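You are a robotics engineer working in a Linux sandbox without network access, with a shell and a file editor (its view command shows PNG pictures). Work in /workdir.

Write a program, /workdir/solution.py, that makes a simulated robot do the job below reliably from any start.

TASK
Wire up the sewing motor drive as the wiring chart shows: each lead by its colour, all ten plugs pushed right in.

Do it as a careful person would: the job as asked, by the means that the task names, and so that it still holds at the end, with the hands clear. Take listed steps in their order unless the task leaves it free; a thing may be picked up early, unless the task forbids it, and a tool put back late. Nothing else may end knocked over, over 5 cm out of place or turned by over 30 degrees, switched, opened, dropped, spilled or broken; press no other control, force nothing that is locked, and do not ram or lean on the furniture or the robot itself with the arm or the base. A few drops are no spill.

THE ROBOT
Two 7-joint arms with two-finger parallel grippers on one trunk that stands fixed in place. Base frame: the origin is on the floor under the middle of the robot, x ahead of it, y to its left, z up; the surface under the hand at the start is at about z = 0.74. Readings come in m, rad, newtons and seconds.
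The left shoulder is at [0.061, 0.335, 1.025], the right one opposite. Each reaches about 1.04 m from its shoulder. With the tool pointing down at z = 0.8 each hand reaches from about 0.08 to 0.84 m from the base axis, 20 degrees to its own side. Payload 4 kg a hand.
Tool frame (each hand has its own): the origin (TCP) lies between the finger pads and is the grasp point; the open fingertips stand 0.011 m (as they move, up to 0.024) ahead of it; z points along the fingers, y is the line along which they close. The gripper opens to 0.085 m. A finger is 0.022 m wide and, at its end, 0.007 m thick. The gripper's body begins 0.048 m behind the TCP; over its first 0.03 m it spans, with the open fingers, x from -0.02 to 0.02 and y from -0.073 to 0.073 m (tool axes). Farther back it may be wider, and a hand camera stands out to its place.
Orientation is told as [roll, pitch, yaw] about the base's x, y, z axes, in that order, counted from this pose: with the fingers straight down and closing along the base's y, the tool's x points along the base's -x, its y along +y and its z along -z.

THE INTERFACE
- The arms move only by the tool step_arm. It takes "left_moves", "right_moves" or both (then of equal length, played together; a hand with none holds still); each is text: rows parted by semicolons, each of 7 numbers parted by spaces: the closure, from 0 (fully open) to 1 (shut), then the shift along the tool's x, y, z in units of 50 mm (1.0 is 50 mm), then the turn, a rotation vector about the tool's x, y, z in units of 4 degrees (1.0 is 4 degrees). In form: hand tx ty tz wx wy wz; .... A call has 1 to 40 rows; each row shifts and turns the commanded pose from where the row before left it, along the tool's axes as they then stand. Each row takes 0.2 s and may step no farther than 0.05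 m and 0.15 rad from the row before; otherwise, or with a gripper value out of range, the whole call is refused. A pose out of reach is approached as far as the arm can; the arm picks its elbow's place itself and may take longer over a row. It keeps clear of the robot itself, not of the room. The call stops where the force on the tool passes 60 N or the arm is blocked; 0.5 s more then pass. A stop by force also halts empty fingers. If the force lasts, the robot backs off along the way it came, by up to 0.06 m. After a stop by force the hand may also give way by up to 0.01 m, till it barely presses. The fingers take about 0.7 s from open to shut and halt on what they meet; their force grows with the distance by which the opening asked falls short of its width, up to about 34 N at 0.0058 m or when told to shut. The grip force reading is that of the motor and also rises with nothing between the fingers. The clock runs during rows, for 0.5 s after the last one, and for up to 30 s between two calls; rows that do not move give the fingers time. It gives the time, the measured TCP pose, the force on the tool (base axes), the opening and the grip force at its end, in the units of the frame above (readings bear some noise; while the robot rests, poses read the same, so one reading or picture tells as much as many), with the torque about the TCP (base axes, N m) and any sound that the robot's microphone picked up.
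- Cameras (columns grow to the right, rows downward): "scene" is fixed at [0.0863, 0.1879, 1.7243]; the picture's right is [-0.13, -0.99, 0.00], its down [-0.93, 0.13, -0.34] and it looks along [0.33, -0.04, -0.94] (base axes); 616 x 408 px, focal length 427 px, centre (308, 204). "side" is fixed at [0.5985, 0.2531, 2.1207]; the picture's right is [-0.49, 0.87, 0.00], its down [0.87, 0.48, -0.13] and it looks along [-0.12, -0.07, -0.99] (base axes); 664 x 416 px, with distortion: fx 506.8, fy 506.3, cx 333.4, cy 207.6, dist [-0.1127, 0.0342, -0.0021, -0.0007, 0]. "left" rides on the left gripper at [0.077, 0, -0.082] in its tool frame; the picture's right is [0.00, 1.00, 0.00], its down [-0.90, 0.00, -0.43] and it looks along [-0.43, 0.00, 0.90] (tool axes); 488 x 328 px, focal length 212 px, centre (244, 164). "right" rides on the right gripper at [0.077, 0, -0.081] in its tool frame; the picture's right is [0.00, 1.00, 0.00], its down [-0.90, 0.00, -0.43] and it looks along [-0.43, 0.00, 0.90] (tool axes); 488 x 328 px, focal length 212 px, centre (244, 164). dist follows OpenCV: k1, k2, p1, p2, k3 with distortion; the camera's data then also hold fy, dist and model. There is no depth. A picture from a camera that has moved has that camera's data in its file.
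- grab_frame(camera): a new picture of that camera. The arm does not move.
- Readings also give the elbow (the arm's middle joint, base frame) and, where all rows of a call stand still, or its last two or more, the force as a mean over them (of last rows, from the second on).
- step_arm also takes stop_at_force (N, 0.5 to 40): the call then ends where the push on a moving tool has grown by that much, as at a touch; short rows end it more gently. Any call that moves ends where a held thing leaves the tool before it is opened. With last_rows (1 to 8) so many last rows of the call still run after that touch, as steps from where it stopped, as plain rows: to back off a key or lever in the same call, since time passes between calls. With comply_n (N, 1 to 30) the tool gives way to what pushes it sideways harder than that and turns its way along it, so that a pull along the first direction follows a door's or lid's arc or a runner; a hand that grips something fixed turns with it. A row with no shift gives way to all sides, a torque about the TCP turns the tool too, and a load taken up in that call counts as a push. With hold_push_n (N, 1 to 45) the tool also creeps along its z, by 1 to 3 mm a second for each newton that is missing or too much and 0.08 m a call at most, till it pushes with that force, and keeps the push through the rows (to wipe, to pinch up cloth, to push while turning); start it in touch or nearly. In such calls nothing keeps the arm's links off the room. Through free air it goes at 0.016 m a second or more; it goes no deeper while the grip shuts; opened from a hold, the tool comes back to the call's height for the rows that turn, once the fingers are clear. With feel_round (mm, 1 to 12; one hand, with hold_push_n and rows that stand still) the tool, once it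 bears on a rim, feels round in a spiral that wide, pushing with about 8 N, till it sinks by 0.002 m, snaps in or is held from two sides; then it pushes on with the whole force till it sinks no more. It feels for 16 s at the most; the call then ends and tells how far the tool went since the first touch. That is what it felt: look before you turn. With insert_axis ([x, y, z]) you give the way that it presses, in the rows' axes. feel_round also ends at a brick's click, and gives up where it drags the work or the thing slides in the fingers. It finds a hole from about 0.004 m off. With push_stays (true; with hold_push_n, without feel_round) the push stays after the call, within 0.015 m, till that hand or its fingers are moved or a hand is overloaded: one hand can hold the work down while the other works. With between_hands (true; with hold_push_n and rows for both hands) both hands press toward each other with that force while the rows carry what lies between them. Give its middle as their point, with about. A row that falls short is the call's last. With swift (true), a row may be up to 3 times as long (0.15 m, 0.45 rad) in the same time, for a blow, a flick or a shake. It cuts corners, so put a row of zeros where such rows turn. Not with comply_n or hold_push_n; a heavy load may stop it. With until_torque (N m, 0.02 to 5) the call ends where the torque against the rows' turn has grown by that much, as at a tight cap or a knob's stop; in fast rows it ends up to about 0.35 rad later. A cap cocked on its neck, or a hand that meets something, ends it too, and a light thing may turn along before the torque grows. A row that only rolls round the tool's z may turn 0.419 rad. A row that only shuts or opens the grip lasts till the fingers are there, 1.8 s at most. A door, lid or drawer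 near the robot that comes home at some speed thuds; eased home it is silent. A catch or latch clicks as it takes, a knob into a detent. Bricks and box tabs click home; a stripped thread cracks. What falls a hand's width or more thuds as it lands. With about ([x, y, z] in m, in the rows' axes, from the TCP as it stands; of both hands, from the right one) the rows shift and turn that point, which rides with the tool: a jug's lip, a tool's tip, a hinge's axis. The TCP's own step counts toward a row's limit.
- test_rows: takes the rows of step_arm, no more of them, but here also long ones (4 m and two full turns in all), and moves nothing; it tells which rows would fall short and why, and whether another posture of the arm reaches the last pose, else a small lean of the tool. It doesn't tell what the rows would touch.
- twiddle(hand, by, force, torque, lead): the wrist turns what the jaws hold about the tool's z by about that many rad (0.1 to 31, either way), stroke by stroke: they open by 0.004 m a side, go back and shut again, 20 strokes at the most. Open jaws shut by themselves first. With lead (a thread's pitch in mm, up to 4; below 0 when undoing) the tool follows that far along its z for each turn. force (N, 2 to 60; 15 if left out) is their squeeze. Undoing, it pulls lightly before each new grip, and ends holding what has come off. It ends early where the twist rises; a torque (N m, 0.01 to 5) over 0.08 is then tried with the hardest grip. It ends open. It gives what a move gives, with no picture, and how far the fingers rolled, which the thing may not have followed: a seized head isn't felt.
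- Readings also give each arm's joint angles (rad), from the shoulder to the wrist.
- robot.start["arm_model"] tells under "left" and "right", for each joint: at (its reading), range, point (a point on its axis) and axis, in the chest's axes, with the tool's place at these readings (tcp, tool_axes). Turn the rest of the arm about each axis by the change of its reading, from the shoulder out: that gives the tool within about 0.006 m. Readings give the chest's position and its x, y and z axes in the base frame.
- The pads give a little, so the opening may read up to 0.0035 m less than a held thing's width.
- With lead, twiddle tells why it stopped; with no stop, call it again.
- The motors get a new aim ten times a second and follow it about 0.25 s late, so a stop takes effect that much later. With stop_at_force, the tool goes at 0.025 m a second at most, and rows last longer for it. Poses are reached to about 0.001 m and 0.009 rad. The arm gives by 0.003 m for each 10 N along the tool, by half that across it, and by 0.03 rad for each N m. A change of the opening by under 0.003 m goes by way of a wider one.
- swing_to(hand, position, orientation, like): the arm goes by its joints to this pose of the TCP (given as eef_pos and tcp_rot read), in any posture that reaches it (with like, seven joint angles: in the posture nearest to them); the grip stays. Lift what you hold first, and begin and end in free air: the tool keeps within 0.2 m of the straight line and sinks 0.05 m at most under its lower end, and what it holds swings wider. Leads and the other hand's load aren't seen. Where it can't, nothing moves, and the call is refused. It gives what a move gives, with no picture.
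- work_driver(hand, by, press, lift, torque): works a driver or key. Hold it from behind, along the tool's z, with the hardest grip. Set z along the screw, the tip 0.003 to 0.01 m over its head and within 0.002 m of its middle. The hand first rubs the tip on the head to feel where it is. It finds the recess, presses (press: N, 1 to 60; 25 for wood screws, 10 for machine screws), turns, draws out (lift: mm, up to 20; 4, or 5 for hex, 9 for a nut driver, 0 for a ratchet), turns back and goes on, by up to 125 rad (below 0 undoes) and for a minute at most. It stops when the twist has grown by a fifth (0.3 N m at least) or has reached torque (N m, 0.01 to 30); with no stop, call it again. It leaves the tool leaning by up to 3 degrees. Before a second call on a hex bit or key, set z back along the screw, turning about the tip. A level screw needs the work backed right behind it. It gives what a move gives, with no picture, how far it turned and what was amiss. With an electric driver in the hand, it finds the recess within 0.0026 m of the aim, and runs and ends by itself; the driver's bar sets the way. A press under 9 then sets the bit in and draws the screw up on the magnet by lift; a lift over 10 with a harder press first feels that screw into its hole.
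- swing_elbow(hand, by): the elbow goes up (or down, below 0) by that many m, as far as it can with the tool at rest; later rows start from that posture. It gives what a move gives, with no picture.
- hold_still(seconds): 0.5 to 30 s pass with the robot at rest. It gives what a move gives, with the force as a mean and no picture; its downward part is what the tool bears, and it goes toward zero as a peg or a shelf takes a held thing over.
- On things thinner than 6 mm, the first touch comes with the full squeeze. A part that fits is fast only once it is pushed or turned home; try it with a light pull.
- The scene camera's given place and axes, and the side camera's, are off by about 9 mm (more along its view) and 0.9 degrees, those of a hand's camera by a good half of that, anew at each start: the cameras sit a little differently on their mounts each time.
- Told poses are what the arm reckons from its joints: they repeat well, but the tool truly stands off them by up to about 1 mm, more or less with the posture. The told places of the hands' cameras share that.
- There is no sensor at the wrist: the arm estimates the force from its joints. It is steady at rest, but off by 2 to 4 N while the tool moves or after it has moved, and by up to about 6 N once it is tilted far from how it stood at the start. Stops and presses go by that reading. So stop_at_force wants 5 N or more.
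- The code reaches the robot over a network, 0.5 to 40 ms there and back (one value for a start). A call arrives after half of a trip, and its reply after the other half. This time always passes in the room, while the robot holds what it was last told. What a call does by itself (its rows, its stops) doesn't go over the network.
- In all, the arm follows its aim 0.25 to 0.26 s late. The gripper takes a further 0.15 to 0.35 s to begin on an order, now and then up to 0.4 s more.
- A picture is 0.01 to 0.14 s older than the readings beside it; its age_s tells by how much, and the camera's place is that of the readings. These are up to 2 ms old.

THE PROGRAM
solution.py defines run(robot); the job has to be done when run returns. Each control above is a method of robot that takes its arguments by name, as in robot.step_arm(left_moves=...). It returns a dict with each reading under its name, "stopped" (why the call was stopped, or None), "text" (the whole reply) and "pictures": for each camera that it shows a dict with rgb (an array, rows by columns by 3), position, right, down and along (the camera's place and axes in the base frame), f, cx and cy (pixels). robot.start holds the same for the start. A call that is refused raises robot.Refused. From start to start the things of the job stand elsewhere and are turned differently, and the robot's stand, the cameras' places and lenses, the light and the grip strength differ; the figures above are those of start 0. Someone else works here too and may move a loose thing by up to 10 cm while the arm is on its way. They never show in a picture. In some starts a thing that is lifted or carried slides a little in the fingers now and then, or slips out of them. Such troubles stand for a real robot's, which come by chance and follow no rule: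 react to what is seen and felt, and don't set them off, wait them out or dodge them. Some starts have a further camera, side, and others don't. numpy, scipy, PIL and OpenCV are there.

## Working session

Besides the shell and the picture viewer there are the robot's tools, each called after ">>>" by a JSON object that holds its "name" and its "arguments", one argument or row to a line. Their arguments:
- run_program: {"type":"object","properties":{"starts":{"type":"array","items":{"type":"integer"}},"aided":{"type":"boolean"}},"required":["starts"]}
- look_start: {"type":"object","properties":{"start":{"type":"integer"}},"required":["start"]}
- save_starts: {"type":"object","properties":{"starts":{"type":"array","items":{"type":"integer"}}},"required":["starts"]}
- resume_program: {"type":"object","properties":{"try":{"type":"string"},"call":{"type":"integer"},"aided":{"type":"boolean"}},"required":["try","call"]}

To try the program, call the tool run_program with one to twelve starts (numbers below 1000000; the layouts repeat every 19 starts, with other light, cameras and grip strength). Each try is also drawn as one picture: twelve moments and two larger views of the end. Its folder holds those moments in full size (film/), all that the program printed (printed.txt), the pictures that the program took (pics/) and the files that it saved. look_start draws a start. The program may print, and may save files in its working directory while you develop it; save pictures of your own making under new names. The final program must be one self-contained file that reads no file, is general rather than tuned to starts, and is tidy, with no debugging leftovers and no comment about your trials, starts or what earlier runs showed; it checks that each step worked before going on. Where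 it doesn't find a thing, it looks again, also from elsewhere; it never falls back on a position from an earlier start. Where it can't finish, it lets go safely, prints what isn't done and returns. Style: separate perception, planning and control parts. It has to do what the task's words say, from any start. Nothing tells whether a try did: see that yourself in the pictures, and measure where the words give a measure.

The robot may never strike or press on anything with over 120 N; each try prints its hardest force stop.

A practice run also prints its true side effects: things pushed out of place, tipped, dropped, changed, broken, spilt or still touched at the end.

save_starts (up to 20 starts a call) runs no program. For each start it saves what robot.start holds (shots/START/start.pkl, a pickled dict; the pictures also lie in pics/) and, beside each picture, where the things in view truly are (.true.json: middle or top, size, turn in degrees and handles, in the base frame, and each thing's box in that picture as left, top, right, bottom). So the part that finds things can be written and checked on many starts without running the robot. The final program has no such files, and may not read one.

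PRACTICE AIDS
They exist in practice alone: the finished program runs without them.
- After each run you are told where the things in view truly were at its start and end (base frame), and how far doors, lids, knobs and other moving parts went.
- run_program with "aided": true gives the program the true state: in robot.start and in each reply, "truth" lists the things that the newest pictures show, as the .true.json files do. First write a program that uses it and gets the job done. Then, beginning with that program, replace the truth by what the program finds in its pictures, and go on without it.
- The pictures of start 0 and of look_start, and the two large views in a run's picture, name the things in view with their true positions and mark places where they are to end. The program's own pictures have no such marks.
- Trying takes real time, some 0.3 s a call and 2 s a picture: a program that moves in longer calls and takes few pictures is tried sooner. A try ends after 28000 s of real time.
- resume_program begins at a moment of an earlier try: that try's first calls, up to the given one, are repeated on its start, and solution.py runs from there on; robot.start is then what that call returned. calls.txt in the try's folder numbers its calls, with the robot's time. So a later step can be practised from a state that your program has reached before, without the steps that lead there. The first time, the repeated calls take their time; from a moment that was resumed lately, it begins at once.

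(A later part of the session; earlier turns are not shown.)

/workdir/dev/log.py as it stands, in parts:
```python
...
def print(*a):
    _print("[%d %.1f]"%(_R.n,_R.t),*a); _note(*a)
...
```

View /workdir/view/a.png

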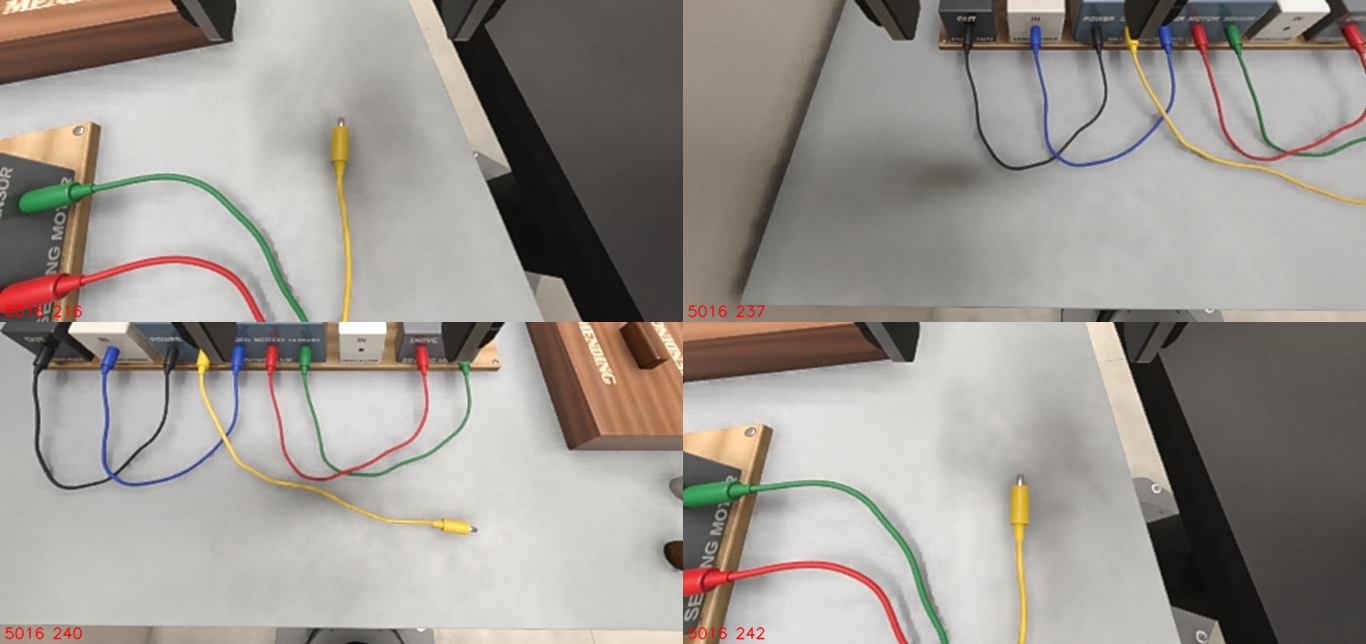

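View /workdir/view/b.png

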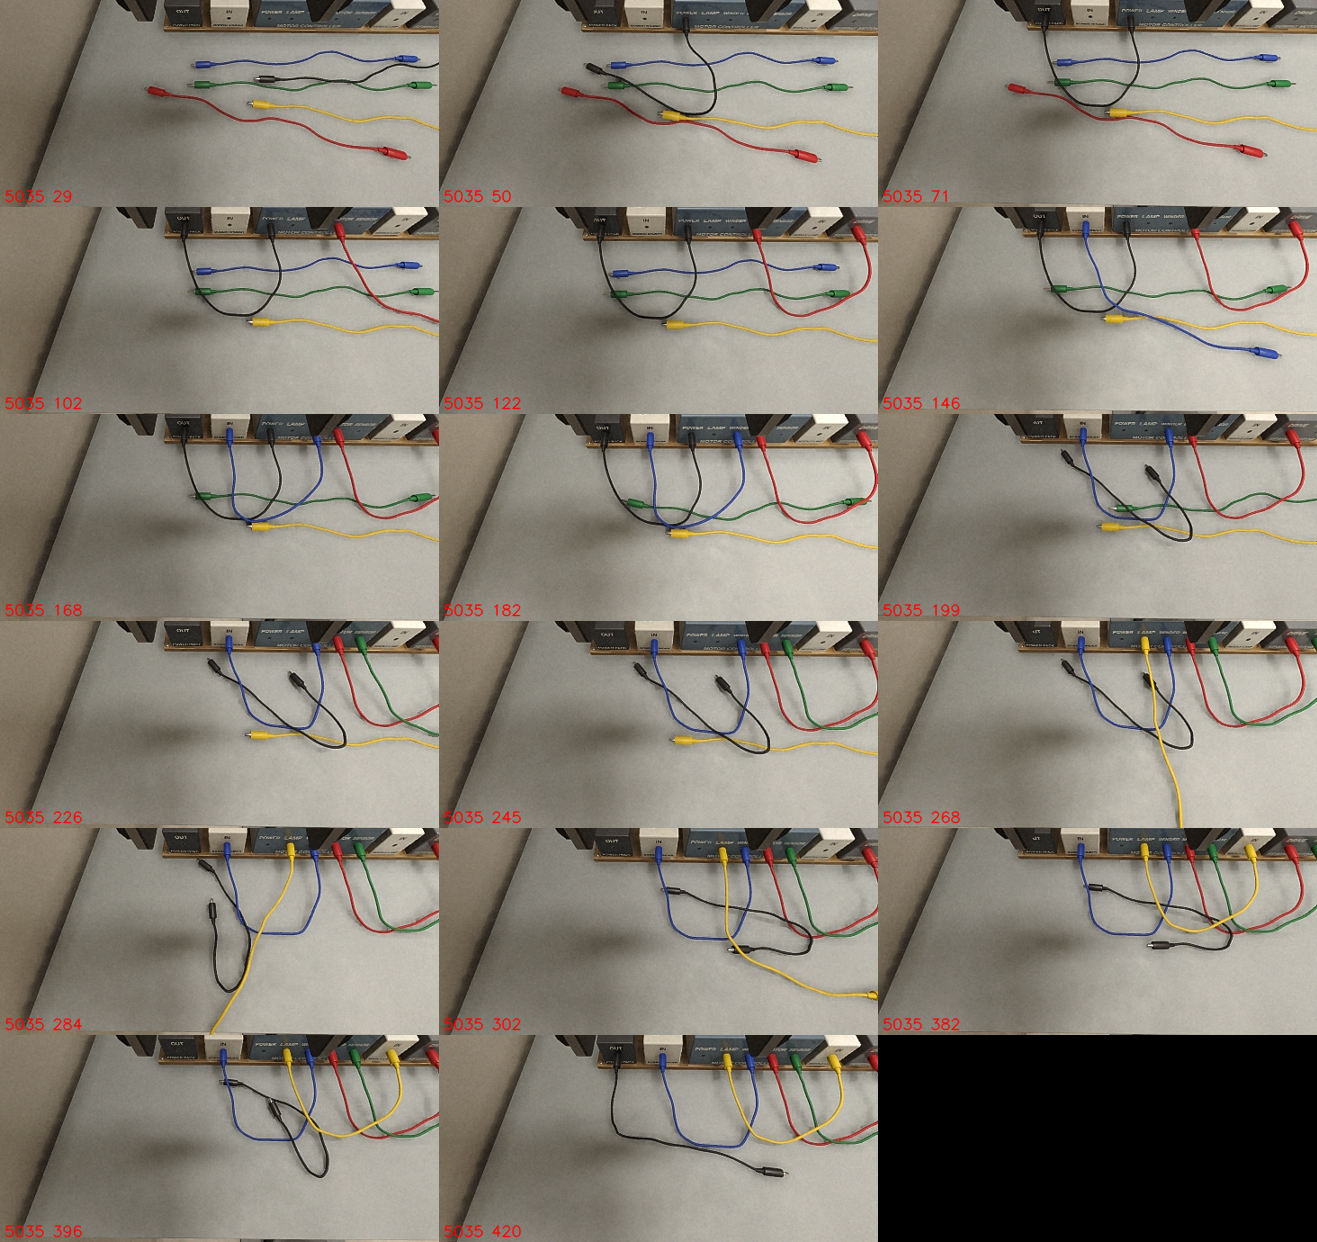

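View /workdir/view/c.png

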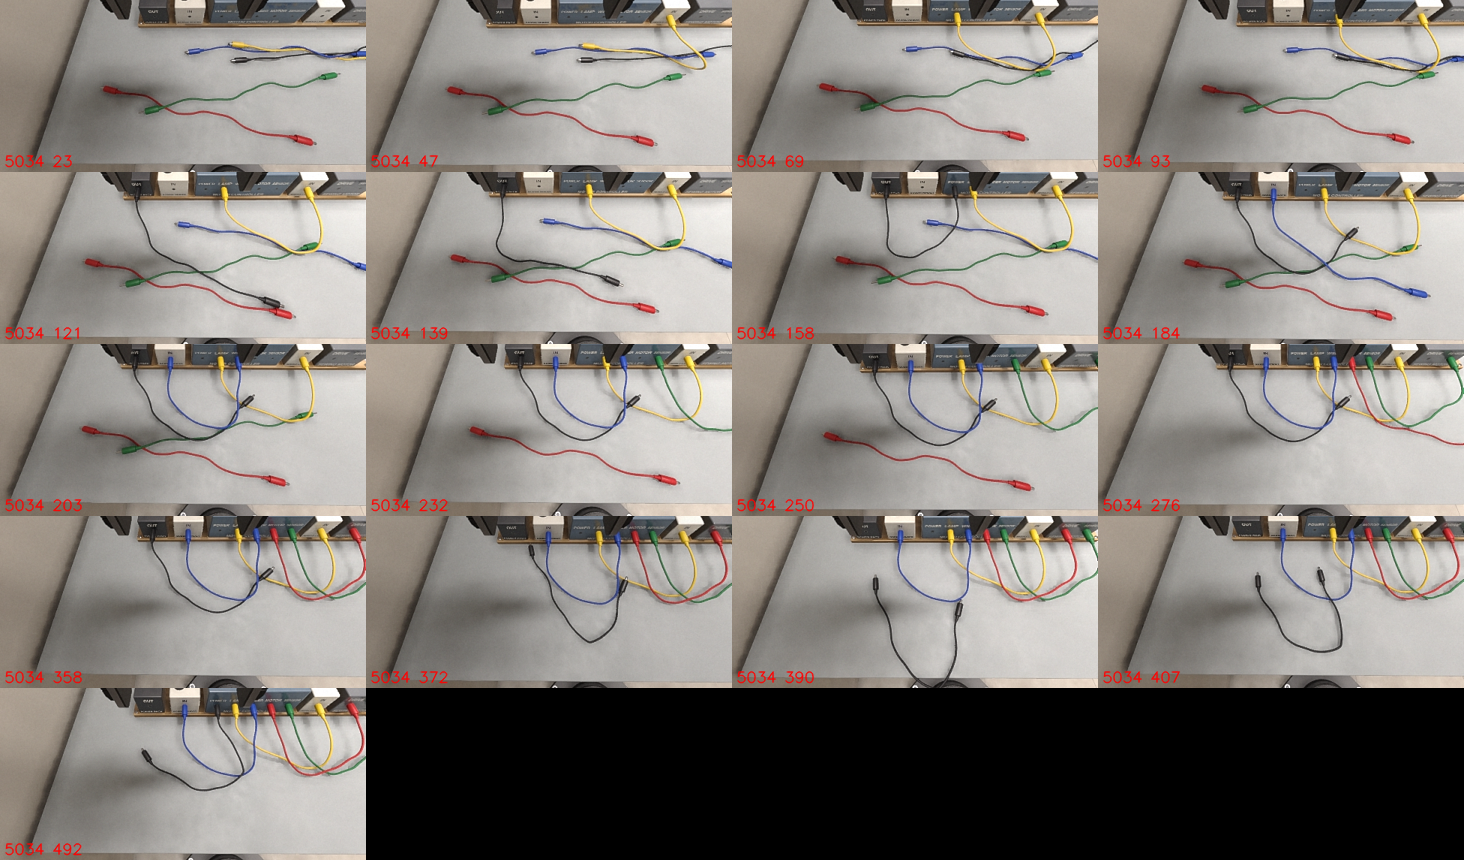

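```bash
cd /workdir && python3 - <<'E'
import glob
for run in sorted(glob.glob('runs/02[67]_*')):
    kinds=[l.split()[3] for l in open(run+'/calls.txt') if len(l.split())>3]
    gaps=[];n=0
    for k in kinds:
        if k=='grab_frame': gaps.append(n); n=0
        else: n+=1
    print(run[5:], 'long stretches without a picture before the end:',[g for g in gaps if g>40],'last',n)
E
for d in runs/02[67]_*; do cmp -s solution.py $d/solution.py || echo differs $d; done; grep -n "#" solution.py | cut -c1-150; grep -nE "open\(|pickle|truth|trace" solution.py
```

```text
026_start5000 long stretches without a picture before the end: [] last 73
026_start5001 long stretches without a picture before the end: [] last 73
026_start5002 long stretches without a picture before the end: [] last 73
026_start5003 long stretches without a picture before the end: [] last 73
026_start5004 long stretches without a picture before the end: [] last 73
026_start5005 long stretches without a picture before the end: [] last 73
026_start5006 long stretches without a picture before the end: [71] last 73
026_start5007 long stretches without a picture before the end: [] last 73
026_start5008 long stretches without a picture before the end: [] last 73
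026_start5009 long stretches without a picture before the end: [] last 73
026_start5010 long stretches without a picture before the end: [] last 73
026_start5011 long stretches without a picture before the end: [] last 75
027_start5012 long stretches without a picture before the end: [] last 73
027_start5013 long stretches without a picture before the end: [] last 73
027_start5014 long stretches without a picture before the end: [] last 73
027_start5015 long stretches without a picture before the end: [] last 73
027_start5016 long stretches without a picture before the end: [] last 73
027_start5017 long stretches without a picture before the end: [] last 73
027_start5018 long stretches without a picture before the end: [] last 73
027_start5034 long stretches without a picture before the end: [72, 72] last 73
027_start5035 long stretches without a picture before the end: [71] last 73
027_start5053 long stretches without a picture before the end: [] last 73
12:# The workplace and its parts (m).
26:# The hand (m, tool frame).
36:# A plug is held a little behind its middle, with the fingers tilted so that the hand keeps off the fronts.
40:# A round is one look over the table and one attempt at a plug.
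48:# ------------------------------------------------------------------ geometry
79:# ------------------------------------------------------------------ perception: cameras
134:# ------------------------------------------------------------------ perception: the board
210:# ------------------------------------------------------------------ perception: the camera's place on the hand
260:# ------------------------------------------------------------------ perception: the sockets
342:# ------------------------------------------------------------------ perception: colours and the chart
386:# ------------------------------------------------------------------ perception: the leads on the table
559:# ------------------------------------------------------------------ planning: the arm's postures
627:# ------------------------------------------------------------------ planning: grips
694:        # Each block: its span along the board, how far it stands out from the fronts, and its height.
913:# ------------------------------------------------------------------ control: one arm
995:# ------------------------------------------------------------------ control: the survey
1039:# ------------------------------------------------------------------ control: the job
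```

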